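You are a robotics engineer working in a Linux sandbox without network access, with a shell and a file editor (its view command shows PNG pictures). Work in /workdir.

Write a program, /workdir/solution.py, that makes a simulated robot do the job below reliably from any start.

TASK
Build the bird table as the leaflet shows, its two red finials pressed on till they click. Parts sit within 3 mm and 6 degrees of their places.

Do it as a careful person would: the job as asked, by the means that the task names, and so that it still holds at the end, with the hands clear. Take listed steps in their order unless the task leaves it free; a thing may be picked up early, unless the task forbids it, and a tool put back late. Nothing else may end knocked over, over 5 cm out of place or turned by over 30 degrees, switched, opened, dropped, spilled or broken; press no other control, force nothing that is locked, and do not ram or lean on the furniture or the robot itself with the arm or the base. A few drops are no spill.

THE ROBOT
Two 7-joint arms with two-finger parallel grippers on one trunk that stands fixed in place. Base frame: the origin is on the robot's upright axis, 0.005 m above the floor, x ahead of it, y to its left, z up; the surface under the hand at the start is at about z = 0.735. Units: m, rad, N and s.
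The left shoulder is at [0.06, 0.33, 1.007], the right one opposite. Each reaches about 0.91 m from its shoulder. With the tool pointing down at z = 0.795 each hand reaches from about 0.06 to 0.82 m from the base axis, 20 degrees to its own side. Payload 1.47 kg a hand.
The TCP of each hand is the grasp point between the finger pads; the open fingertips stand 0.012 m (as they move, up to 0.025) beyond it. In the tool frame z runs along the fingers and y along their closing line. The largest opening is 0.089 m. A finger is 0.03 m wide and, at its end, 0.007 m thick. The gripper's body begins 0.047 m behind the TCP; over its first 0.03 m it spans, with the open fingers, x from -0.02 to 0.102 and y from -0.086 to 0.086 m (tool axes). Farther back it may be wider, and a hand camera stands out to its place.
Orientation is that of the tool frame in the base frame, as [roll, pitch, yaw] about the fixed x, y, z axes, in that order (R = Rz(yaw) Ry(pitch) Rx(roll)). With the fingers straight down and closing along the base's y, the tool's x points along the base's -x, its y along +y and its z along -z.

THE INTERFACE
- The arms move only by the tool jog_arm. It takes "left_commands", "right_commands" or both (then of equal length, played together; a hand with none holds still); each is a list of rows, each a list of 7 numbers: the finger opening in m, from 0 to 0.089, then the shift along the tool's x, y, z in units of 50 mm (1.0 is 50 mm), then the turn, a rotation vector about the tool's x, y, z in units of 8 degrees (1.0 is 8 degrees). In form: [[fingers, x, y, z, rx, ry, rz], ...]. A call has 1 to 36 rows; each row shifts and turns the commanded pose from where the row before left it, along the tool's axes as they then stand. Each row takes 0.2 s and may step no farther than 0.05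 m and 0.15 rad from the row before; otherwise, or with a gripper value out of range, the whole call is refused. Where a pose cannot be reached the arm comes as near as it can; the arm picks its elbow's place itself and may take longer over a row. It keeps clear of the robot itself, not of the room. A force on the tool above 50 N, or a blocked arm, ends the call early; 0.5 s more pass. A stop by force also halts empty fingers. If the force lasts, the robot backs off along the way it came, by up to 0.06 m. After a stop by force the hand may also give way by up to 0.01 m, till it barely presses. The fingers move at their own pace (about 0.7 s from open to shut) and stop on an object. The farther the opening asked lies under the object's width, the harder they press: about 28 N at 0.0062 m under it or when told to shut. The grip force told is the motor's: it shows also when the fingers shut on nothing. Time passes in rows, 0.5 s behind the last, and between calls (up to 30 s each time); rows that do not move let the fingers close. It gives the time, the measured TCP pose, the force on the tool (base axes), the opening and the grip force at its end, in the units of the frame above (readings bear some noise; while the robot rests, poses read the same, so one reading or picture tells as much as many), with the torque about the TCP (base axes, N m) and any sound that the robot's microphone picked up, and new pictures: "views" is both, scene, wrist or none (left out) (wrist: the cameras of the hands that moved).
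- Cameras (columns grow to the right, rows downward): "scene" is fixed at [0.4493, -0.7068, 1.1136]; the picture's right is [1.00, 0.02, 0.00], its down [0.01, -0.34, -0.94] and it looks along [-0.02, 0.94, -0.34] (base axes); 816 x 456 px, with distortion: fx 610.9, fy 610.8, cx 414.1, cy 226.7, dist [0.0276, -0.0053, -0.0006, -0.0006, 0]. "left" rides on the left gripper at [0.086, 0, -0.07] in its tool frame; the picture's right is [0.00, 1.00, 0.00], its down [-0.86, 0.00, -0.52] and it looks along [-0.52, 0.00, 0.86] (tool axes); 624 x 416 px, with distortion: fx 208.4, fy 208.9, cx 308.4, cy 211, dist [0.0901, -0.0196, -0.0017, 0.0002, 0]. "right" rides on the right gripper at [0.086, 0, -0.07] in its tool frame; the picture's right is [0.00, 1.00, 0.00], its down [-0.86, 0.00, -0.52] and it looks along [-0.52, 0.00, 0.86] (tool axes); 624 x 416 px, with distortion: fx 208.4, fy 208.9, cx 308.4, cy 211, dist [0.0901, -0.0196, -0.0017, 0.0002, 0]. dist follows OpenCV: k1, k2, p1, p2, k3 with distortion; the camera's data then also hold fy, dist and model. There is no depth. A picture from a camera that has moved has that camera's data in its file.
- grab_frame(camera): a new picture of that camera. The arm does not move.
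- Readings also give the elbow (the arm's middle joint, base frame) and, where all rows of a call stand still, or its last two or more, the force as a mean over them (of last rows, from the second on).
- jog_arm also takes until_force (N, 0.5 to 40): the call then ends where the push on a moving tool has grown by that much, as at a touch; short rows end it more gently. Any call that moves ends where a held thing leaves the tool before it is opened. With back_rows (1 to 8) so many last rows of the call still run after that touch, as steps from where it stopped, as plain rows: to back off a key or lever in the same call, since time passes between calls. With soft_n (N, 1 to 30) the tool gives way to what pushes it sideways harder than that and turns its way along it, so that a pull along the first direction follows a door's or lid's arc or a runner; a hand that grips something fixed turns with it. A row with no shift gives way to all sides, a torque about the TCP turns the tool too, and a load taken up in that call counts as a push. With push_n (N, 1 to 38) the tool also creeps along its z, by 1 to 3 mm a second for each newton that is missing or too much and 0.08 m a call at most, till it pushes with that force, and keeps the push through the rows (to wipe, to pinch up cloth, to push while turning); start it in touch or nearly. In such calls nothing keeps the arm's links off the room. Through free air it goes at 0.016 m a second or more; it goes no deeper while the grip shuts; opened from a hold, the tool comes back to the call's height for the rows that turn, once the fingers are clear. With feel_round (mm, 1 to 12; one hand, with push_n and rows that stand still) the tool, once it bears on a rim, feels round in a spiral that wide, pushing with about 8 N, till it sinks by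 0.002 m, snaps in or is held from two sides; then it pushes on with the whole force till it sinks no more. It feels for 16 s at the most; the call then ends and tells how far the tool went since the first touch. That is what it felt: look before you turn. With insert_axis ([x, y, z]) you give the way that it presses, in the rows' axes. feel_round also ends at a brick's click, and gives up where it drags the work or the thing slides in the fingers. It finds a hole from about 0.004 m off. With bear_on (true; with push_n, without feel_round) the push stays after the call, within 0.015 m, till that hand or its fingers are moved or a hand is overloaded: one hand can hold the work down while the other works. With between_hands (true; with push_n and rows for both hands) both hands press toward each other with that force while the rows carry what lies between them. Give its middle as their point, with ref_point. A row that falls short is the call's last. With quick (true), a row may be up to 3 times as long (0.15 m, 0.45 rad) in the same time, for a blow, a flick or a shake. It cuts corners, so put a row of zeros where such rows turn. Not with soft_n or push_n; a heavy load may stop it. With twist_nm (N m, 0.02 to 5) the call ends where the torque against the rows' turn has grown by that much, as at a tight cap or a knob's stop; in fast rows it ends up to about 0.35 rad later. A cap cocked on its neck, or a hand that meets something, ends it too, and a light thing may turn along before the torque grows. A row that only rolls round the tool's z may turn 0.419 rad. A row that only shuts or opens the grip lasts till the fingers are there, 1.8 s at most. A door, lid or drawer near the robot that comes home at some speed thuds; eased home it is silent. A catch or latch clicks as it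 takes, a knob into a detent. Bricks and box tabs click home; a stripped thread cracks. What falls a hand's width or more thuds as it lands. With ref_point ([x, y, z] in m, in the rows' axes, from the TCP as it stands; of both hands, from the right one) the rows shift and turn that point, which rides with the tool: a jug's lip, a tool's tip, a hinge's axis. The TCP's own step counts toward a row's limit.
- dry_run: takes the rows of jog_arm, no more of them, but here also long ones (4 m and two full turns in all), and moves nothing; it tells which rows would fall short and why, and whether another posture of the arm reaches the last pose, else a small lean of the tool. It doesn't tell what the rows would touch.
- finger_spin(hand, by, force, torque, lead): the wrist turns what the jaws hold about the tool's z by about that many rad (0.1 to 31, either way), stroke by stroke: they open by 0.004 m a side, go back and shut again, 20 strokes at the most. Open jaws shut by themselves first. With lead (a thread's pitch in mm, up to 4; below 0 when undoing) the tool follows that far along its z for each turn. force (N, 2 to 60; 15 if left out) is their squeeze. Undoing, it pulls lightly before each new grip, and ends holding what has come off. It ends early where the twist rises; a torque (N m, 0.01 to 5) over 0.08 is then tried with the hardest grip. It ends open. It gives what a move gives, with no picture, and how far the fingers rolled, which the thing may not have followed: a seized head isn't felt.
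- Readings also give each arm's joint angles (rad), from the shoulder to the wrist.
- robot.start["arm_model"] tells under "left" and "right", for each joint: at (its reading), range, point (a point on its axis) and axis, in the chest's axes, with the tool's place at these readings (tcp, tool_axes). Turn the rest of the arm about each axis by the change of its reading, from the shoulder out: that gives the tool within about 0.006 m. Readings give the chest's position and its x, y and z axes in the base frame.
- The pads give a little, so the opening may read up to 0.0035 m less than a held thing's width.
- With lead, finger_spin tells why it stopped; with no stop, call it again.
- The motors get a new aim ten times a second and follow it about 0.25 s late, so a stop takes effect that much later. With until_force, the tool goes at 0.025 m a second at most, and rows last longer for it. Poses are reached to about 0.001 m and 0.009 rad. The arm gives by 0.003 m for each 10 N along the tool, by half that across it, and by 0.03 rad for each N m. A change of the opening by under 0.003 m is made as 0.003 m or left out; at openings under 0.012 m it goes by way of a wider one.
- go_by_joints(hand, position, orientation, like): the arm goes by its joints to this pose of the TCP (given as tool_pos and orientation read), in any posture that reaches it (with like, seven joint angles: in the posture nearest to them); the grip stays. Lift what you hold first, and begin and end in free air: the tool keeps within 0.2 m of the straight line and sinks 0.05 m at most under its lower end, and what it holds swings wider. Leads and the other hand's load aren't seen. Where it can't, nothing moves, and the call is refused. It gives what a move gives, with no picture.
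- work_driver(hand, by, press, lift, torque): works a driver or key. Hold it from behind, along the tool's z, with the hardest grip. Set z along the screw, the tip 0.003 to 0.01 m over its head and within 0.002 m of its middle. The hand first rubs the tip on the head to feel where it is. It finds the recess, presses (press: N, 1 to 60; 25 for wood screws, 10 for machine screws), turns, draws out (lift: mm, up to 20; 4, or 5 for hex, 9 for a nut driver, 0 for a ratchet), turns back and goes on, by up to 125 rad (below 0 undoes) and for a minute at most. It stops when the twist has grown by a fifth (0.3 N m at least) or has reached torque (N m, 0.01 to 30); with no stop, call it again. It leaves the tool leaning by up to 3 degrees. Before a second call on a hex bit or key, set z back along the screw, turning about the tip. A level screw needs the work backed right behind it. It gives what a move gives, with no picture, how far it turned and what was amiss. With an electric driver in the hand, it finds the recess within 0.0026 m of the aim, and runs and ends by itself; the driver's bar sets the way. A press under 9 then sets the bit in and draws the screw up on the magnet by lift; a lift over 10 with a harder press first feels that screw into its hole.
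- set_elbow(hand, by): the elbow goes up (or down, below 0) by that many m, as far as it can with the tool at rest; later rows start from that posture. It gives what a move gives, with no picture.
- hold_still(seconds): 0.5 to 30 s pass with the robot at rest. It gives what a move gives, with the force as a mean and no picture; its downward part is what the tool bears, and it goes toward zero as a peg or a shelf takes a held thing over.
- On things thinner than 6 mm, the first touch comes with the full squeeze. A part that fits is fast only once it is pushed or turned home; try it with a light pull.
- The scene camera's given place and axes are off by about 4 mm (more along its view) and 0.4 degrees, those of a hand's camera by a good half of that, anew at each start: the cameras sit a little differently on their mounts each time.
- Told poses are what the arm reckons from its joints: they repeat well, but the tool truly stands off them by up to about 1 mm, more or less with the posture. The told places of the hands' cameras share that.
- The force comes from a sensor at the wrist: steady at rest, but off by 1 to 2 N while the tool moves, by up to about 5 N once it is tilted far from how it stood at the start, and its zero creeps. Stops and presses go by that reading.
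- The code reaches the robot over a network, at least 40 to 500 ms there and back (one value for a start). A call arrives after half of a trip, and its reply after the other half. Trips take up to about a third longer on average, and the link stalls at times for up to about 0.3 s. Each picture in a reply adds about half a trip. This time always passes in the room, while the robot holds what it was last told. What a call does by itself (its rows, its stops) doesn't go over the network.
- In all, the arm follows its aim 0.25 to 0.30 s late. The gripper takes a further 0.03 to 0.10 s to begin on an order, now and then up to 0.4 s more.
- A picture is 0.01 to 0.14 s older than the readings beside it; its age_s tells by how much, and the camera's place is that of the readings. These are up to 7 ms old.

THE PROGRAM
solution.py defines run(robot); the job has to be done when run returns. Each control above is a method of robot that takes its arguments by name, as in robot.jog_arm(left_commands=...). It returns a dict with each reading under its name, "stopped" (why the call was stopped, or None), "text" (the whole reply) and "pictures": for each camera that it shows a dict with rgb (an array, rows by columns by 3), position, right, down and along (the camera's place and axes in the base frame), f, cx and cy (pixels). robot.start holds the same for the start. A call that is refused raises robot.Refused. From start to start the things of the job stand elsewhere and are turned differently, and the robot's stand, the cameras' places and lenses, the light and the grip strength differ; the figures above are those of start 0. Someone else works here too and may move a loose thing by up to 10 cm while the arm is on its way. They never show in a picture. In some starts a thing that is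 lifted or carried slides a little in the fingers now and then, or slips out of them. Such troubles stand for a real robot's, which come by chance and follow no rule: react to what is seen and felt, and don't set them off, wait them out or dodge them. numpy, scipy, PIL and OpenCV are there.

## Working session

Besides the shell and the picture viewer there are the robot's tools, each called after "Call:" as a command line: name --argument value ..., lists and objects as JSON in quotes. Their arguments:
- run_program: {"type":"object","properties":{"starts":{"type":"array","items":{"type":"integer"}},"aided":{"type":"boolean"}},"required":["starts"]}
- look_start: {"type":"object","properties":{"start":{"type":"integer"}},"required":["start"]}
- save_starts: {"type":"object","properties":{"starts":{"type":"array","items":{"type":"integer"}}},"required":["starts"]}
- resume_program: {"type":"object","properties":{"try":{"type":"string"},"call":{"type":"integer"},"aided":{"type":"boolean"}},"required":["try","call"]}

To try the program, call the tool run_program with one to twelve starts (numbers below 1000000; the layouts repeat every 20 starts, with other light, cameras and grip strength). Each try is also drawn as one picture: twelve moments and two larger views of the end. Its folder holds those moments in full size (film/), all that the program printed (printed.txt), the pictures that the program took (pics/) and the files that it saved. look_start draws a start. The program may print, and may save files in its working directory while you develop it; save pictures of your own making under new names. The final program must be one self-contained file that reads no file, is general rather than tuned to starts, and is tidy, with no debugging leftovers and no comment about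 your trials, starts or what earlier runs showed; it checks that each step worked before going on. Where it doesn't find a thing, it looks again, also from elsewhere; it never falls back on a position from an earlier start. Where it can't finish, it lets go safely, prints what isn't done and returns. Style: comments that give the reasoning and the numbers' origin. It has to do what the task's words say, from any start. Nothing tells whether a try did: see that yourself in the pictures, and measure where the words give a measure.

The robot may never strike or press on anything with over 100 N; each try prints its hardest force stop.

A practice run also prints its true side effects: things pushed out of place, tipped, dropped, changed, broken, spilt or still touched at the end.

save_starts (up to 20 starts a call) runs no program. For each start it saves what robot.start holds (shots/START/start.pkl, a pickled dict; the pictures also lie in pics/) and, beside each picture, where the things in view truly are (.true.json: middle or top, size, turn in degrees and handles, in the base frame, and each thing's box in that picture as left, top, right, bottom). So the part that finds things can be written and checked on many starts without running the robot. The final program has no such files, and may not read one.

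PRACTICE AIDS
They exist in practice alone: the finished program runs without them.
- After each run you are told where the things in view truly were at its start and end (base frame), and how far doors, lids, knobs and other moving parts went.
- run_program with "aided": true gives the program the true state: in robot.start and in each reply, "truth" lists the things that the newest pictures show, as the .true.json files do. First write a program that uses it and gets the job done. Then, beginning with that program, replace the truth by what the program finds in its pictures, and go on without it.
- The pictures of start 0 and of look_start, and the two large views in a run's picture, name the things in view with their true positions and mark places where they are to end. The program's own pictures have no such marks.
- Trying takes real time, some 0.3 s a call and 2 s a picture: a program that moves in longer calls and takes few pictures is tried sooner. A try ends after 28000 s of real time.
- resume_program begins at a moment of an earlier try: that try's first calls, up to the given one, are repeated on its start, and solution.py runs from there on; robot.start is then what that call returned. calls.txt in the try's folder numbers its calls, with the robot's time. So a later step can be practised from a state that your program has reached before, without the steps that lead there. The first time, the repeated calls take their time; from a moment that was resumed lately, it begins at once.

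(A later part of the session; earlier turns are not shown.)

```bash
cd /workdir/dev; cat src/40_search.py src/50_arm.py
```

```text
# ----------------------------------------------------------------------------
# Finding things anywhere on the table
# ----------------------------------------------------------------------------

class Edgels:
    """A view's edge pixels: each is a ray, and a plane through it in which the edge must lie."""

    def __init__(self, view):
        edges = cv2.Canny(view.dx, view.dy, 1.5 * view.grain, 3 * view.grain, L2gradient=True)
        rows, columns = np.nonzero(edges)
        dx, dy = view.dx[rows, columns].astype(float), view.dy[rows, columns].astype(float)
        angle = 0.5 * np.arctan2(2 * (dx * dy).sum(1), (dx * dx - dy * dy).sum(1))
        across = np.c_[np.cos(angle), np.sin(angle)]
        pixels = np.c_[columns, rows].astype(float)
        energy = (dx * dx + dy * dy).sum(1)
        rays = view.rays(pixels)
        planes = unit(np.cross(rays, view.rays(pixels + across[:, ::-1] * (1, -1))))
        self.rays, self.planes = rays @ view.T[:3, :3], planes @ view.T[:3, :3]  # camera's axes
        self.quality = energy / (energy + (4 * view.grain) ** 2)
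        self.quality[view.hidden(view.T[:3, 3] + 0.15 * rays, view.grippers, 1 * MM)] = 0
        self.sides = sample(view.rgb, np.array([pixels + 2 * across, pixels - 2 * across]))


class Sweep:
    """Scores every place and turn of a shape over a patch of the table.

    For one height and one direction, the edge pixels that could belong to such an edge are cast
    onto a map of the patch, from all views. A pose's score is then a sum of shifted maps.
    """

    LAYER = TRAY_HEIGHT / 4
    FULL_MARK = 45  # for a clear edge in one view; those of five views fit into a byte
    MEMORY = 30e6   # bytes of maps kept

    def __init__(self, views, shape, low, high, pitch):
        self.views, self.shape, self.pitch = views, shape, pitch
        self.rim = int(shape.radius / pitch) + 2
        self.origin = np.array(low[:2]) - self.rim * pitch
        self.size = (np.subtract(high[:2], low[:2]) / pitch).astype(int) + 1
        self.maps, self.edgels = collections.OrderedDict(), []
        for view in views:
            edgels, back = Edgels(view), view.T[:3, :3].T
            tinted = has_colour(edgels.sides, shape.colour).any(0) & (edgels.quality > 0)
            self.edgels.append((view.T[:3, 3], view.range_for(shape), edgels.rays[tinted] @ back,
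                                edgels.planes[tinted] @ back, edgels.quality[tinted]))

    def edge_map(self, key):
        if key not in self.maps:
            if len(self.maps) * np.prod(self.size + 2 * self.rim) > self.MEMORY:
                self.maps.popitem(last=False)
            height, direction, radius = key[0] * self.LAYER, unit(np.array(key[1:4])), key[4] * MM
            total = np.zeros(self.size + 2 * self.rim, np.uint8)
            for eye, farthest, rays, planes, quality in self.edgels:
                chosen = np.abs(planes @ direction) < 0.25
                rays, planes = rays[chosen], planes[chosen]
                aside = rays @ np.cross(direction, np.eye(3))
                starts = eye + radius * unit(aside)  # from a round outline to its axis
                run = (height - starts[:, 2]) / np.minimum(rays[:, 2], -1e-3)
                cells = ((starts + rays * run[:, None])[:, :2] - self.origin) / self.pitch
                cells = np.rint(cells).astype(int)
                good = (np.abs(planes @ direction) < 0.28 * norm(aside)) & (run < farthest)
                good &= np.all((cells >= 0) & (cells < total.shape), 1)
                marks = np.zeros_like(total)
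                marks[tuple(cells[good].T)] = quality[chosen][good] * self.FULL_MARK / 3
                total = cv2.add(total, marks + 2 * cv2.dilate(marks, None))
            self.maps[key] = total
        self.maps.move_to_end(key)
        return self.maps[key]

    def coverage(self, height):
        """How many of the views show each place."""
        axes = [(np.arange(0, n, 5) + self.rim + 2) * self.pitch for n in self.size]
        grid = np.stack(np.meshgrid(*axes, [height], indexing="ij"), -1)[:, :, 0]
        points = grid.reshape(-1, 3) + np.r_[self.origin, 0]
        count = sum(view.shows(points, self.shape) for view in self.views).reshape(grid.shape[:2])
        width = self.rim // 5 * 2 + 1
        count = cv2.blur(count.astype(np.float32), (width, width))
        return cv2.resize(count, (int(self.size[1]), int(self.size[0])))

    def guesses(self, rest, level, count):
        """The best (score, pose) pairs for the shape lying on one face at one height."""
        shape = self.shape
        lying = rest @ shift(-shape.centre)
        lying[2, 3] += level - moved(lying, shape.skin)[:, 2].min()
        points, directions, radii = shape.seen_from_above(rest[2, :3])
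        sweep = shape.yaw_period(rest[2, :3])
        yaws = np.linspace(0, sweep, int(sweep / min(2 * self.pitch / shape.radius, 0.2)) + 1, False)
        best = np.zeros(self.size, np.uint16)
        best_yaw = np.zeros(self.size)
        for yaw in yaws:
            T = turn(Z * yaw) @ lying
            places, ways = moved(T, points), directions @ T[:3, :3].T
            ways *= np.where(ways @ (1, 0.01, 0.001) < 0, -1, 1)[:, None]
            keys = np.rint(np.c_[places[:, 2] / self.LAYER, ways * 4, radii / MM]).astype(int)
            cells = np.rint(places[:, :2] / self.pitch).astype(int) + self.rim
            score = np.zeros_like(best)
            for key, (i, j) in zip(keys.tolist(), cells.tolist()):
                score += self.edge_map(tuple(key))[i:i + len(best), j:j + best.shape[1]]
            best_yaw[score > best] = yaw
            best = np.maximum(best, score)
        seen = self.coverage(moved(lying, shape.centre)[2])
        score = best / (self.FULL_MARK * len(points) * (np.maximum(seen, 1) + 1.5))
        peaks = np.argwhere((score == cv2.dilate(score, np.ones((5, 5)))) & (score > 0))
        peaks = peaks[np.argsort(-score[tuple(peaks.T)])[:count]]
        return [(score[i, j], shift(np.r_[self.origin + (self.rim + np.r_[i, j]) * self.pitch, 0])
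                 @ turn(Z * best_yaw[i, j]) @ lying) for i, j in peaks]


def search(views, shape, patch, rests, levels, scenery, follow=3, strict=False):
    """Yields (support, body) for each thing of this shape in a patch, the clearest first.

    For each way of lying and each level, so many of the sweep's best guesses are fitted.
    """
    pitch = np.clip(shape.radius / 15, 1.5 * MM, 3.5 * MM)
    sweep = Sweep(views, shape, *patch, pitch)
    lists = [sweep.guesses(rest, level, 300) for rest in rests for level in levels]
    scenery = list(scenery)
    while True:
        guesses = []
        for ranked in lists:
            chosen = []
            for score, T in ranked:
                if (len(chosen) < follow
                        and all(shape.apart(T, other) > 4 * pitch for _, other in chosen)
                        and not any(map(Body(shape, T).overlaps, scenery))):
                    chosen.append((score, T))
            guesses += chosen
        found = []
        for score, T in guesses:
            if score < 0.6 * max(score for score, _ in guesses):
                continue
            # Many things look much the same either way round, so both ways are tried.
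            turned = turn_about(moved(T, shape.centre), Z * np.pi) @ T
            for start in [T] + [turned] * int(shape.apart(T, turned) > 4 * pitch):
                body = Body(shape, start)
                fit(views, [resting(body)], scenery, reach=5)
                agreement, shown = support(views, [body], scenery, strict)
                if shown > 0.4 and not any(map(body.overlaps, scenery)):
                    found.append((agreement, body))
        if not found:
            return
        best = max(found, key=lambda pair: pair[0])
        scenery.append(best[1])
        yield best


def patch_round(points, margin):
    points = np.reshape(points, (-1, 3))
    return points.min(0) - margin, points.max(0) + margin


# ----------------------------------------------------------------------------
# The arms
# ----------------------------------------------------------------------------

CLEAR_HEIGHT = 1.07  # 7 cm over the leaflet, the tallest thing on the table
MOST_ROWS = 36       # that one call of jog_arm takes


class Setback(Exception):
    """A step did not work out; looking again and starting it anew may help."""

    blame = 3.0  # what is added to the cost of trying it in just the same way


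class Mishap(Setback):
    """A setback that may well have come by chance."""

    blame = 0.6


class Kinematics:
    """One arm's geometry, from the robot's own model of it."""

    def __init__(self, start, side):
        model, chest = start["arm_model"][side], np.array(start["chest position"])
        self.zero = np.array(model["at"])
        self.low, self.high = np.transpose(model["range"])
        self.points, self.axes = model["point"] + chest, unit(np.array(model["axis"]))
        self.crosses = np.cross(np.eye(3), self.axes[:, None])  # for Rodrigues' formula
        rotation = Rotation.from_euler("xyz", start[side + "_orientation"]).as_matrix()
        self.tool = pose(rotation, model["tcp"] + chest)
        self.shoulder = self.points[0]
        self.sense = np.sign(self.axes[0, 2])  # the arms mirror each other

    def chain(self, joints):
        """Tool poses, joint places and joint axes for rows of joint angles."""
        T = np.tile(np.eye(4), (len(joints), 1, 1))
        points, axes = np.zeros((2, len(joints), 7, 3))
        for i, angle in enumerate((joints - self.zero).T[..., None, None]):
            R = T[:, :3, :3]
            points[:, i], axes[:, i] = R @ self.points[i] + T[:, :3, 3], R @ self.axes[i]
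            K = self.crosses[i]
            T[:, :3, :3] = R @ (np.eye(3) + np.sin(angle) * K + (1 - np.cos(angle)) * (K @ K))
            T[:, :3, 3] = points[:, i] - T[:, :3, :3] @ self.points[i]
        return T @ self.tool, points, axes

    def bearing(self, position):
        offset = position - self.shoulder
        return np.arctan2(offset[..., 1], offset[..., 0])

    def rough_postures(self, targets):
        joints = np.tile([0, 0.3, 0, 1.7, 0, 1.14, 0], (len(targets), 1))  # elbow up, tool down
        joints[:, 0] = self.sense * self.bearing(targets[:, :3, 3] - 0.2 * targets[:, :3, 2])
        roll = self.chain(joints)[0].transpose(0, 2, 1)[:, :3, :3] @ targets[:, :3, :3]
        joints[:, 6] = self.sense * np.arctan2(roll[:, 1, 0] - roll[:, 0, 1],
                                               roll[:, 0, 0] + roll[:, 1, 1])
        return joints

    def postures(self, targets, near=None):
        """Joint angles for tool poses (elbow up, or near given ones), and which are in reach."""
        joints = self.rough_postures(targets) if near is None else np.tile(near, (len(targets), 1))
        for round_ in range(24):
            # The spare joint is spent on keeping the three rolling joints near their middles.
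            pull = np.array([0, 0, 1, 0, 0.1, 0, 0.01]) * (2e-4 if round_ < 18 else 0)
            joints = np.clip(joints, self.low, self.high)
            tools, points, axes = self.chain(joints)
            twist = Rotation.from_matrix(targets[:, :3, :3] @ tools[:, :3, :3].transpose(0, 2, 1))
            error = np.hstack([targets[:, :3, 3] - tools[:, :3, 3], 0.3 * twist.as_rotvec()])
            J = np.concatenate([np.cross(axes, tools[:, None, :3, 3] - points), 0.3 * axes], 2)
            step = np.linalg.solve(J @ J.transpose(0, 2, 1) + np.diag(pull + 2e-4),
                                   J @ error[..., None] - (pull * joints)[..., None])[..., 0]
            joints = joints + step / np.maximum(1, np.abs(step).max(1, keepdims=True) / 0.4)
        good = (norm(error) < 0.5 * MM) & (joints[:, 3] > 0.6)  # at 0.4 the elbow is straight
        # The robot keeps the wrist off the columns on which the two arms stand.
        for column, berth in ((self.shoulder, 0.13), (self.shoulder * (1, -1, 1), 0.26)):
            good &= norm((points[:, 4:] - column)[..., :2]).min(1) > berth
        return np.clip(joints, self.low, self.high), good

    def strain(self, targets):
        """A cost for each pose, growing as the arm stretches or a joint nears its stop."""
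        joints, good = self.postures(targets)
        room = np.minimum(joints - self.low, self.high - joints).min(1)
        good &= (joints[:, 3] > 0.8) & (room > 0.2) & (np.abs(joints[:, 2]) < 0.7)
        cost = 3 * np.maximum(1.15 - joints[:, 3], 0) + 3 * np.maximum(0.5 - room, 0)
        return np.where(good, cost, np.inf)


class Arm:
    """One arm's readings and its plain moves."""

    def __init__(self, rig, side):
        self.rig, self.side = rig, side
        self.kinematics = Kinematics(rig.robot.start, side)
        self.mount = np.zeros(6)
        self.read(rig.robot.start)
        self.aim, self.jaws = self.T, WIDE_OPEN  # what the arm was last told
        self.held = self.carry = None            # its load, and the plan by which it took it
        self.failures = []                       # (tool pose, blame) of what went wrong
        # It waits outside its own shoulder, higher than anything on the table.
        self.outward = np.sign(self.kinematics.shoulder[1])
        self.waiting_pose = pointing_down((0.33, 0.55 * self.outward, CLEAR_HEIGHT),
                                          -90 * DEG * self.outward)

    def read(self, reply):
        rotation = Rotation.from_euler("xyz", reply[self.side + "_orientation"]).as_matrix()
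        self.T = pose(rotation, reply[self.side + "_tool_pos"])
        self.joints = np.array(reply[self.side + "_joint angles"])
        self.force = np.array(reply[self.side + "_wrist_force"])  # dev
        self.opening = reply[self.side + "_gripper_width"]

    def load_at(self, T):
        """The gripper and what it holds, as they would stand with the tool at T."""
        bodies = [Body(gripper_shape(round(self.opening / MM)), T)]
        return bodies + ([Body(self.held.shape, T @ self.held.T)] if self.held else [])

    def blame(self, tools):
        """The cost of earlier failures, which falls on all poses within 3 cm and 25 degrees."""
        return sum(blame * ((norm(tools[..., :3, 3] - failed[:3, 3]) < 0.03)
                            & ((tools[..., :3, :3] * failed[:3, :3]).sum((-1, -2)) > 2.8))
                   for failed, blame in self.failures)

    def grips(self, width):
        return -3.5 * MM < self.opening - width < 2.5 * MM  # the pads give by up to 3.5 mm

    def check(self, amiss):
        """Raise if a move went wrong. The robot then aims at where the tool stands."""
        if amiss:
            self.rig.call("hold_still", seconds=1.5)  # emptied fingers shut, and what fell settles
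            aim, self.aim = self.aim, self.T
        if self.held and self.opening < self.jaws + 1.5 * MM:
            raise Mishap(f"the {self.held.shape.name} slipped out of the fingers")
        if amiss:
            self.failures.append((aim, Setback.blame))
            raise Setback(f"the {self.side} arm fell short")

    def swing(self, target, joints, halvings=2):
        """Go by the joints, which also brings a drifted elbow back up.

        The robot refuses a wide arc or cuts across it, so that is done in halves.
        """
        start, middle, end = self.kinematics.chain(np.linspace(self.joints, joints, 3))[0]
        if not halvings or norm((middle - (start + end) / 2)[:3, 3]) < 0.1:
            try:
                reply = self.rig.call(
                    "go_by_joints", hand=self.side, position=target[:3, 3].tolist(),
                    orientation=Rotation.from_matrix(target[:3, :3]).as_euler("xyz").tolist(),
                    like=joints.tolist())
            except Setback:
                if not halvings:
                    raise
            else:
                self.aim = target
                self.check(reply["stopped"])
                return
        self.swing(middle, (self.joints + joints) / 2, halvings - 1)
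        self.swing(target, joints, halvings - 1)

    def jog(self, steps, **options):
        rows = [[self.jaws, *map(float, step / spread(50, 8))] for step in steps]
        return self.rig.call("jog_arm", **{self.side + "_commands": rows}, **options)

    def follow(self, poses):
        reply = self.jog([step_between(a, b) for a, b in zip([self.aim] + poses, poses)])
        self.aim = poses[-1]
        self.check(reply["stopped"] or "out of reach" in reply["text"]
                   or np.any(np.abs(step_between(self.aim, self.T)) > spread(6, 2)))

    def steps_to(self, target, pace):
        way = step_between(self.aim, target)
        count = int(min(max(norm(way[:3]) / pace, norm(way[3:]) / 0.1) + 1, MOST_ROWS))
        return stations(self.aim, target, count)[1:]

    def line(self, target, pace=25 * MM):
        """Go straight, pace m a row."""
        self.follow(self.steps_to(target, pace))

    def feel(self, target, pace, force):
        """Go straight till the push has grown by force (N), and tell whether it has."""
        start, poses = self.aim, self.steps_to(target, pace)
        reply = self.jog([step_between(a, b) for a, b in zip([start] + poses, poses)],
                         until_force=force)
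        self.aim = target
        if reply["stopped"]:  # the robot then aims at the point of the line next to the tool
            way = step_between(start, target)
            gone = step_between(start, self.T)[:3] @ way[:3] / (way[:3] @ way[:3] + 1e-12)
            self.aim = nudged(start, way * gone)
        self.check("out of reach" in reply["text"])
        return bool(reply["stopped"])

    def set_jaws(self, opening):
        opening = float(np.clip(opening, 0, WIDE_OPEN))
        if opening != self.jaws:
            self.jaws = opening
            self.jog([np.zeros(6)])


class Rig:
    """The robot: its two arms, its cameras and its microphone."""

    def __init__(self, robot):
        self.robot = robot
        self.arms = [Arm(self, "left"), Arm(self, "right")]
        self.mounts = {"scene": np.zeros(6), **{arm.side: arm.mount for arm in self.arms}}
        self.clicked = False

    def other(self, arm):
        return self.arms[arm is self.arms[0]]

    def call(self, control, **arguments):
        try:
            reply = getattr(self.robot, control)(**arguments)
        except self.robot.Refused as refusal:
            raise Setback(f"{control} was refused: {refusal}") from refusal
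        for arm in self.arms:
            if arm.side + "_tool_pos" in reply:
                arm.read(reply)
        self.clicked |= any(sound in str(reply.get("heard")) for sound in ("click", "snap"))
        return reply

    def view(self, camera):
        reply = self.call("grab_frame", camera=camera)
        grippers = [arm.load_at(arm.T)[0] for arm in self.arms]
        return View(reply["pictures"][camera], self.mounts[camera],
                    {arm: arm.T for arm in self.arms}, grippers)
```

```bash
cd /workdir/dev; cat src/60_bench.py
```

```text
# ----------------------------------------------------------------------------
# The bench: what is on it, and moving about over it
# ----------------------------------------------------------------------------

TABLE_TOP = ((0.2, -0.7), (1.1, 0.95))  # all that the hands reach, and the leaflet behind it


class Bench:
    """Where everything is believed to be. built starts with the floor, which carries the rest."""

    def __init__(self, rig):
        self.rig = rig
        self.fixtures, self.loose, self.built = [], [], []
        self.table = 0.735  # as stated, until it has been measured

    @property
    def bodies(self):
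        return self.fixtures + self.loose + self.built

    @property
    def scenery(self):
        return self.bodies + [arm.held for arm in self.rig.arms if arm.held]

    @property
    def well_lit(self):
        """The built parts, save those in the roof's shade."""
        return [body for body in self.built if body.shape in (PANEL, CAP, FINIAL)] or self.built

    @property
    def height(self):
        """How tall the bird table is so far."""
        return max(body.corners[:, 2].max() for body in self.built) - self.table

    def goal(self, place):
        return self.built[0].T @ place.T

    def occupant(self, place, bodies):
        """The part that sits in a place, a little closer than the 3 mm allowed, or None."""
        goal = Body(place.shape, self.goal(place))
        leeway = CATCH if place.shape is FINIAL else 0
        return next((body for body in bodies if body.shape is place.shape
                     and norm(body.centre - goal.centre) < 2.3 * MM + leeway
                     and body.shape.apart(body.T, goal.T) < 4.5 * MM + leeway), None)

    def mates(self, place):
        """The built parts that take the part of this place."""
        goal = Body(place.shape, self.goal(place))
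        return [body for body in self.built
                if body.shape is place.mate and body.gap_to(goal, 2 * MM) < 2 * MM]

    def lacking(self, shape, belief=0):
        """How many parts of this shape are unaccounted for, or not believed in so much."""
        return (sum(place.shape is shape for place in PLACES)
                - sum(body.shape is shape and body.belief >= belief for body in self.scenery))

    def clearance(self, body, enough, bodies=None):
        gaps = [body.gap_to(other, enough) for other in (self.bodies if bodies is None else bodies)]
        return min([enough, body.bottom - self.table] + gaps)

    # -- moving ---------------------------------------------------------------

    def is_clear(self, arm, poses, margin):
        other = self.rig.other(arm)
        obstacles = self.bodies + other.load_at(other.T)
        return all(self.clearance(body, margin, obstacles) >= margin
                   for T in poses for body in arm.load_at(T))

    def drawn_in(self, arm, T, margin, near=None):
        """T, brought to or from the shoulder till it is in reach and clear; None if it never is."""
        inward = unit((arm.kinematics.shoulder - T[:3, 3]) * (1, 1, 0))
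        ways = 0.015 * np.r_[0:17, -1:-9:-1]
        poses = np.array([shift(inward * way) @ T for way in ways])
        joints, good = arm.kinematics.postures(poses, near)
        good &= arm.blame(poses) < Setback.blame
        return next(((T, q) for T, q in zip(poses[good], joints[good])
                     if self.is_clear(arm, [T], margin)), None)

    def make_way_for(self, arm):
        other = self.rig.other(arm)
        if not other.held:
            self.park(other)

    def park(self, arm):
        if not np.allclose(arm.aim, arm.waiting_pose):
            self.cross(arm, arm.waiting_pose)

    def travel(self, arm, target):
        self.make_way_for(arm)
        self.cross(arm, target)

    def cross(self, arm, target):
        """Go up, across and down to target, no higher than the things on the way demand."""
        rises = (0, 0.025, 0.05, 0.08, 0.12, 0.16, 0.21, 0.27, 0.34)
        # Room wanted on the way up, across and down; a hand that is in touch has to do without.
        margins = np.array([(6, 28, 6), (3, 17, 2), (-5, 17, 2)]) * MM
        for (leaving, passing, arriving), rise in itertools.product(margins, rises):
            height = min(arm.aim[2, 3], target[2, 3]) + rise
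            ends = [self.drawn_in(arm, shift(Z * max(height - T[2, 3], 0)) @ T, passing + MM, near)
                    for T, near in ((arm.aim, arm.joints), (target, None))]
            if not all(ends):
                continue
            (up, first), (over, last) = ends
            arc = arm.kinematics.chain(np.linspace(first, last, 30))[0]
            chord = arc.copy()  # the robot only promises to keep near this line
            chord[:, :3, 3] = np.linspace(up[:3, 3], over[:3, 3], len(arc))
            if (self.is_clear(arm, stations(arm.aim, up, 8)[1:], leaving)
                    and self.is_clear(arm, stations(target, over, 8)[1:], arriving)
                    and self.is_clear(arm, arc, passing) and self.is_clear(arm, chord, 5 * MM)):
                if not np.allclose(up, arm.aim):
                    arm.line(up)
                arm.swing(over, last)
                if not np.allclose(over, target):
                    arm.line(target)
                return
        raise Setback(f"the {arm.side} arm has no clear way")

    # -- looking --------------------------------------------------------------

    def look_from(self, arm, poses):
        """Yields a view from each of the tool poses, or from as near as the arm gets."""
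        self.make_way_for(arm)
        for T in poses:
            stand = self.drawn_in(arm, T, 35 * MM)  # room for the fingers to open out of the view
            if not stand:
                continue
            try:
                self.cross(arm, stand[0])
            except Setback:
                if arm.held:
                    raise
                continue
            if not arm.held:
                arm.set_jaws(WIDE_OPEN)
            yield self.rig.view(arm.side)

    def look_round(self, point, skew=0):
        """Four close views of a point. Their two slants also tell how the camera is mounted."""
        arm = min(self.rig.arms, key=lambda a: (not a.held, norm(a.kinematics.shoulder - point)))
        bearing = arm.kinematics.bearing(point) + skew
        views = list(self.look_from(arm, [
            pointing_down(point, bearing - yaw * DEG * arm.outward, pitch * DEG) @ shift(-0.21 * Z)
            for yaw, pitch in [(135, 35), (45, -15), (-45, -15), (-135, 35)]]))
        return views or [self.rig.view(arm.side)]

    def calibrate(self, views, reach):
        """Fit everything known together with the cameras' mounts."""
        fit(views, [resting(body) for body in self.bodies], self.bodies, reach, True)
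        self.table = np.mean([body.T[2, 3] for body in self.built[:1] + self.fixtures[:2]])

    def find_large(self, views, shape, levels, patch=TABLE_TOP):
        found = search(views, shape, patch, [pose()], levels, self.bodies, 6)
        agreement, body = next(found, (0, None))
        log("found", round(agreement, 2), body and desc(body))  # dev
        if agreement < REFUTED:  # the cameras are not calibrated yet, so little is asked
            raise Setback(f"the {shape.name} is nowhere to be seen")
        return body

    def ways_to_lie(self, shape, effort):
        """Turns and heights to search: as laid out (0), on any face (1), leaning or on top (2)."""
        levels = self.table + np.array([0, TRAY_HEIGHT, TRAY_HEIGHT + RAIL_HEIGHT])
        if effort == 0:
            return [(shape.rests[:2 if shape is FINIAL else 1], levels)]
        if effort == 1:
            return [(shape.rests, levels)]
        tops = np.unique(np.round([body.corners[:, 2].max() for body in self.loose + self.built], 2))
        leaning = [turn(axis * angle * DEG) @ rest for rest in shape.rests[:3]
                   for axis in (X, Y) for angle in (-36, -18, 18, 36)]
        return [(shape.rests[:3], tops), (leaning, levels[:2])]

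    def trusted(self, shape):
        """All that is known, save doubtful parts of this shape, which may have been misread."""
        return [body for body in self.bodies if body.shape is not shape or body.belief >= CONVINCING]

    def credit(self, views, body):
        """The strict support of a loose part, less if it floats or is sunk into something."""
        others = [other for other in self.trusted(body.shape) if other is not body]
        agreement, shown = support(views, [body], others, True)
        if shown < 0.4 or agreement < GONE:
            return 0.0
        if body.shape in WITH_TENON and body.T[2, 2] > 0.99:  # it stands in a hole
            return agreement * (1 if self.clearance(body, MM, others) < 0 else 0.7)
        if any(map(body.overlaps, others)):
            return 0.0
        if body.shape is CAP and body.gap_to(self.fixtures[2], 0.01) < 0.01:
            agreement *= 0.6  # the leaflet's white borders look much like it
        gap = self.clearance(body, 0.01, others) / MM
        return agreement * np.interp(gap, (-6, -2, 3, 10), (0.5, 1, 1, 0.7))

    def find_lean(self, views, body):
        """Fit a fallen part anew, tipped about one corner after another, as it may lean."""
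        shape, dice = body.shape, np.random.default_rng(0)

        def fitted(T):
            trial = Body(shape, T)
            fit(views, [Freedom([trial], spread(4, 12))], self.bodies, 5)
            return self.credit(views, trial), trial.T

        first = best = self.credit(views, body), body.T
        for count in range(90):
            if best[0] > 0.75 or count > 30 and best[0] < REFUTED:
                break
            corner, axis = dice.choice(shape.corners), dice.choice([X, Y, Z, shape.axis])
            lever = norm(np.cross(shape.corners - corner, axis)).max()
            tipped = best[1] @ turn_about(corner, axis * dice.normal(0, 10 * MM) / lever)
            if shape.is_round and count % 8 == 7:  # its two ends are easily mixed up
                tipped = best[1] @ turn_about(shape.centre, X * np.pi)
            option = fitted(shift(Z * dice.normal(0, 2 * MM)) @ tipped)
            best = option if option[0] > best[0] else best
        body.belief, body.T = best if best[0] > first[0] + UNLIKELY / 2 else first
        if shape is PANEL and body.T[2, 2] < 0:  # its top has all the edges of its underside
            righted = max((fitted(body.T @ turn_about(4 * MM * Z, axis * np.pi)) for axis in (X, Y)),
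                          key=lambda option: option[0])
            if righted[0] > 0.65 * body.belief:
                body.T = righted[1]
        hovering = self.clearance(body, 3 * MM, self.trusted(shape))
        body.T = shift(-Z * max(hovering, 0)) @ body.T

    def find_parts(self, views, patch, effort):
        """Search for all that is lacking. Large parts first: small outlines fit within theirs."""
        for shape in sorted(HOLDS, key=lambda shape: -shape.radius):
            for rests, levels in self.ways_to_lie(shape, effort):
                wanted, known = self.lacking(shape, CONVINCING), self.trusted(shape)
                plain = [view.without(known) for view in views if wanted]
                found = search(plain, shape, patch, rests, levels, known, strict=effort > 0)
                for agreement, body in itertools.islice(found, wanted and wanted + effort):
                    before = agreement  # dev
                    if effort:
                        self.find_lean(plain, body)
                        agreement = body.belief
                    log("found", effort, round(agreement, 2), desc(body), round(before, 2))  # dev
                    if agreement > (REFUTED + 0.05 if effort else CONVINCING - 0.05):
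                        self.admit(body)
                    if not self.lacking(shape, CONVINCING):
                        break

    def admit(self, body):
        """Take a find for real. Doubtful ones stand only till a better one turns up."""
        rivals = [other for other in self.loose if other.shape is body.shape]
        doubles = [other for other in rivals if body.gap_to(other, MM) < -3 * MM]
        self.loose.append(body)
        if doubles or self.lacking(body.shape) < 0:
            self.loose.remove(min([body] + (doubles or rivals), key=lambda other: other.belief))

    def fit_out(self, trays, shape, landmarks):
        """The tray that has these rails and racks, told by the parts along its -y edge."""
        centres = [body.centre for body in self.loose if body.shape in landmarks]
        if not centres:
            raise Setback(f"the {shape.name} is nowhere to be seen")
        poses = [tray.T @ twin for tray in trays for twin in BARE_TRAY.twins]
        return Body(shape, min(poses, key=lambda T: np.median(norm(moved(T, -0.12 * Y) - centres))))

    def survey(self, skew):
        """Find the large things from high up, then the parts from close to the trays."""
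        self.fixtures, self.loose, self.built = [], [], []
        wide = [self.rig.view(camera) for camera in self.rig.mounts]
        for arm, spots in zip(self.rig.arms, [(0.25, 0.55), (0.0, -0.25)]):
            yaw = skew - 90 * DEG * arm.outward
            wide += self.look_from(
                arm, [pointing_down((0.52, y, CLEAR_HEIGHT), yaw, 10 * DEG) for y in spots])
        self.built.append(self.find_large(wide, FLOOR, self.table + np.arange(-8, 17, 8) * MM))
        self.calibrate(wide, 4)
        behind = ((self.built[0].centre[0] + 0.15, TABLE_TOP[0][1]), TABLE_TOP[1])
        for shape, patch in ((BARE_TRAY, TABLE_TOP), (BARE_TRAY, TABLE_TOP), (LEAFLET, behind)):
            self.fixtures.append(self.find_large(wide, shape, [self.table], patch))
        trays = sorted(self.fixtures[:2], key=lambda tray: tray.centre[1])
        close = [view for tray in trays for view in self.look_round(tray.centre, skew)]
        self.calibrate(wide + close, 8)
        views, patch = wide[:1] + close, patch_round([tray.centre for tray in trays], 0.28)
        for _ in range(2):  # the parts found sharpen the calibration, and that the search
            self.find_parts(views, patch, 0)
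            self.calibrate(wide + close, 3)
        self.fixtures[:2] = [self.fit_out(trays, *kind) for kind in TRAYS.items()]
        self.fixtures[2].shape = LEAFLET_STAND
        for body in self.loose:
            body.belief = self.credit(close, body) + UNLIKELY
        log("beliefs", np.array([body.belief for body in self.loose]))  # dev
        for effort in (1, 2):
            self.find_parts(views, patch, effort)
        log("table", self.table, {k: m / spread(1, 1) for k, m in self.rig.mounts.items()})  # dev
        log("supports", np.array([support(close, [body], self.bodies)[0] for body in self.loose]))  # dev

    # -- keeping up to date ---------------------------------------------------

    def follow_floor(self, views):
        """Refine the place of all that is built, and tell whether it is still about there."""
        freedom = Freedom(self.built, spread((3, 3, 0.1), (0.03, 0.03, 2)))
        fit(views, [freedom], self.scenery, 6)
        agreement, shown = support(views, self.well_lit, self.scenery)
        log("  floor", freedom.step / spread(1, 1), round(agreement, 2), round(shown, 1))  # dev
        return agreement > CONVINCING - 0.05 or shown < 0.3

    def find_floor(self):
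        """Look for the floor round its last place, and move all that is built along with it."""
        floor, others = self.built[0], self.fixtures + self.loose
        views = self.look_round(floor.centre + Z * 0.03)
        found = next(search(views, FLOOR, patch_round(floor.centre, 0.15), [pose()], [self.table],
                            others, 6), (0, floor))[1]
        log("FLOOR SEARCH", desc(found))  # dev
        # Its middle may be hidden, and its outline alone is the same either way round.
        options = [[Body(body.shape, T @ inverse(floor.T) @ body.T) for body in self.built]
                   for T in (floor.T, found.T, found.T @ HALF_TURN)]
        self.built = max(options, key=lambda built: support(views, built, built + others)[0])
        self.follow_floor(views)

    def knocked_off(self, views):
        """The built parts that are plainly not in their places."""
        seen = {body: support(views, [body], self.scenery) for body in self.well_lit}
        return [body for body, (agreement, shown) in seen.items()
                if agreement < GONE and shown > 1.5 and body.shape is not FLOOR]

    def review(self, spot, skew, effort):
        """Look round a spot, forget what is not there, and search for what is lacking."""
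        point = np.r_[spot[:2], self.table + 0.02]
        if effort == 2 and norm(point - self.built[0].centre) < 0.2:
            point[2] += 0.6 * self.height
        views = self.look_round(point, skew)
        if not self.follow_floor(views):
            self.find_floor()
        for body in self.knocked_off(views):
            log("GONE", desc(body))  # dev
            self.built.remove(body)
        for body in list(self.loose):
            trial, others = Body(body.shape, body.T), [b for b in self.scenery if b is not body]
            fit(views, [resting(trial)], others, 4)
            agreement, shown = support(views, [trial], others)
            if shown > 1.2 and agreement < 0.5: log("  review", round(agreement, 2), round(shown, 1), desc(body))  # dev
            if shown > 1.2 and agreement < CONVINCING - 0.05:
                self.loose.remove(body)
            elif shown > 1.2:
                body.T = trial.T
                body.belief = max(body.belief, self.credit(views, body))
        for place in PLACES:  # a part may have dropped into its place, or onto it
            if self.lacking(place.shape) and self.mates(place):
                agreement, shown, body = self.seating(views, place)
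                plain = [view.without(self.bodies, [body]) for view in views]
                body.belief = support(plain, [body], self.bodies, True)[0] + UNLIKELY
                if agreement > 0.4: log("  belief", round(body.belief, 2))  # dev
                if (min(agreement, body.belief) > CONVINCING and shown > 0.4
                        and not any(map(body.overlaps, self.bodies))):
                    self.loose.append(body)
        self.find_parts(views, patch_round(point, 0.22), effort)

    def hunt(self, shape, near, skew):
        """Find the parts of a shape that are lacking: round a point, then all over the table."""
        spots = [np.array([x, y]) for x in (0.38, 0.66) for y in np.arange(-0.4, 0.7, 0.26)]
        spots = sorted(spots + [near[:2]], key=lambda spot: norm(spot - near[:2]))
        for some, effort in itertools.product((spots[:1], spots[1:4], spots[4:]), (1, 2)):
            for spot in some:
                if self.lacking(shape, CONVINCING if len(some) < 4 else 0):
                    self.review(spot, skew * effort, effort)

    def confirm(self, views, part):
        """Refine a part's place before the fingers close on it, and check that it is there."""
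        # Two views on the way down give its height, on which the arms differ by a millimetre or so.
        tilt = 0.05 if part.shape.is_round else 0.3
        height = 0.1 if len(views) == 1 else 0.7
        others = [body for body in self.bodies if body is not part]
        before = part.centre  # dev
        fit(views, [Freedom([part], spread((2, 2, height), (tilt, tilt, 3)))], others, 5)
        agreement = support(views, [part], others)[0]
        # A long part that was slid along itself still fits fairly, so look for a better fit.
        rest, level = turn_onto(part.T[2, :3], Z), part.bottom
        better, rival = next(search(views[-1:], part.shape, patch_round(part.centre, 0.11), [rest],
                                    [level], others), (0, part))
        log("  confirm", round(agreement, 2), (part.centre - before) / MM, "rival", round(better, 2), round(part.shape.apart(part.T, rival.T) / MM))  # dev
        slid = (better > max(support(views[-1:], [part], others)[0], CONVINCING) + 0.05
                and part.shape.apart(part.T, rival.T) > 7 * MM and part.gap_to(rival, MM) < MM)
        if slid or agreement < REFUTED:
            if part in self.loose:
                self.loose.remove(part)
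            raise Mishap(f"the {part.shape.name} has been moved")

    def locate(self, place, views):
        """Where a part has to go, going by the very parts that take it."""
        goal, mates = Body(place.shape, self.goal(place)), self.mates(place)
        copies = [Body(mate.shape, mate.T) for mate in mates]
        freedom = Freedom(copies, spread((1, 1, 0.3), (0.1, 0.1, 0.5)), shift(goal.centre))
        fit(views, [freedom], copies + [body for body in self.scenery if body not in mates], 3)
        log("  mates", len(mates), freedom.step / spread(1, 1))  # dev
        return copies[0].T @ inverse(mates[0].T) @ goal.T

    def seating(self, views, place):
        """The likeliest way in which a part sits at a place: its support, views of it, and it."""
        # It may be seated, stand on the rim or on a ledge, or have only one end in.
        shape, goal = place.shape, self.goal(place)
        starts = [(0, pose())]
        for rise in {place.depth, 6 * MM}:
            starts += [(UNLIKELY, shift(Z * rise + aside * 3 * MM)) for aside in (X, -X, Y, -Y)]
            for axis in [Y, -Y] + [X, -X] * (shape is DISH):
                tilt = turn_about(shape.centre, axis * rise / shape.radius / 1.8)
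                starts.append((UNLIKELY, shift(Z * rise / 2) @ tilt))
        options = []
        for handicap, T in starts:
            body = Body(shape, goal @ T)
            fit(views, [Freedom([body], spread(1, 0.7))], self.bodies, 4)
            agreement, shown = support(views, [body], self.bodies)
            options.append((agreement - handicap, shown, body))
        best = max(options, key=lambda option: option[0])  # dev
        if best[1] > 0.3: log("  SITS", shape.name, np.array([o[0] for o in options]), round(best[1], 1), round(shape.apart(best[2].T, goal) / MM, 1), (moved(inverse(goal), best[2].centre) - shape.centre) / MM)  # dev
        return max(options, key=lambda option: option[0])

    def inspect(self, arm, place):
        """See how a part that was just let go sits: from where the hand is, and from the side."""
        centre = moved(self.goal(place), place.shape.centre)
        yaw = np.arctan2(arm.T[0, 1], -arm.T[1, 1])
        sides = np.array([pointing_down(centre, yaw + angle * DEG, -10 * DEG) @ shift(-0.13 * Z)
                          for angle in (90, -90, 50, -50, 130, -130)])
        sides = sides[np.argsort(arm.kinematics.strain(sides), kind="stable")]
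        views = [self.rig.view(arm.side), *itertools.islice(self.look_from(arm, sides), 1)]
        self.follow_floor(views)
        log("  built", np.array([support(views, [b], self.bodies) for b in self.built]).T.round(1).tolist())  # dev
        agreement, _, body = self.seating(views, place)
        # A post or peg shows little from above, but it could not stand anywhere but in its hole.
        if agreement < (REFUTED + 0.05 if place.shape in WITH_TENON else CONVINCING):
            raise Setback(f"the {place.shape.name} did not stay in its place")
        self.loose.append(body)
        for other in self.knocked_off(views):
            raise Mishap(f"the {other.shape.name} is no longer in its place")

    def check_over(self):
        """Look round the finished bird table, whose roof has had to bear the pressing."""
        views = self.look_round(np.mean([body.centre for body in self.well_lit], 0))
        self.follow_floor(views)
        log("  FINAL", np.array([support(views, [b], self.bodies) for b in self.built]).T.round(1).tolist())  # dev
        for body in self.knocked_off(views):
            self.built.remove(body)
            raise Setback(f"the {body.shape.name} is no longer in its place")
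```

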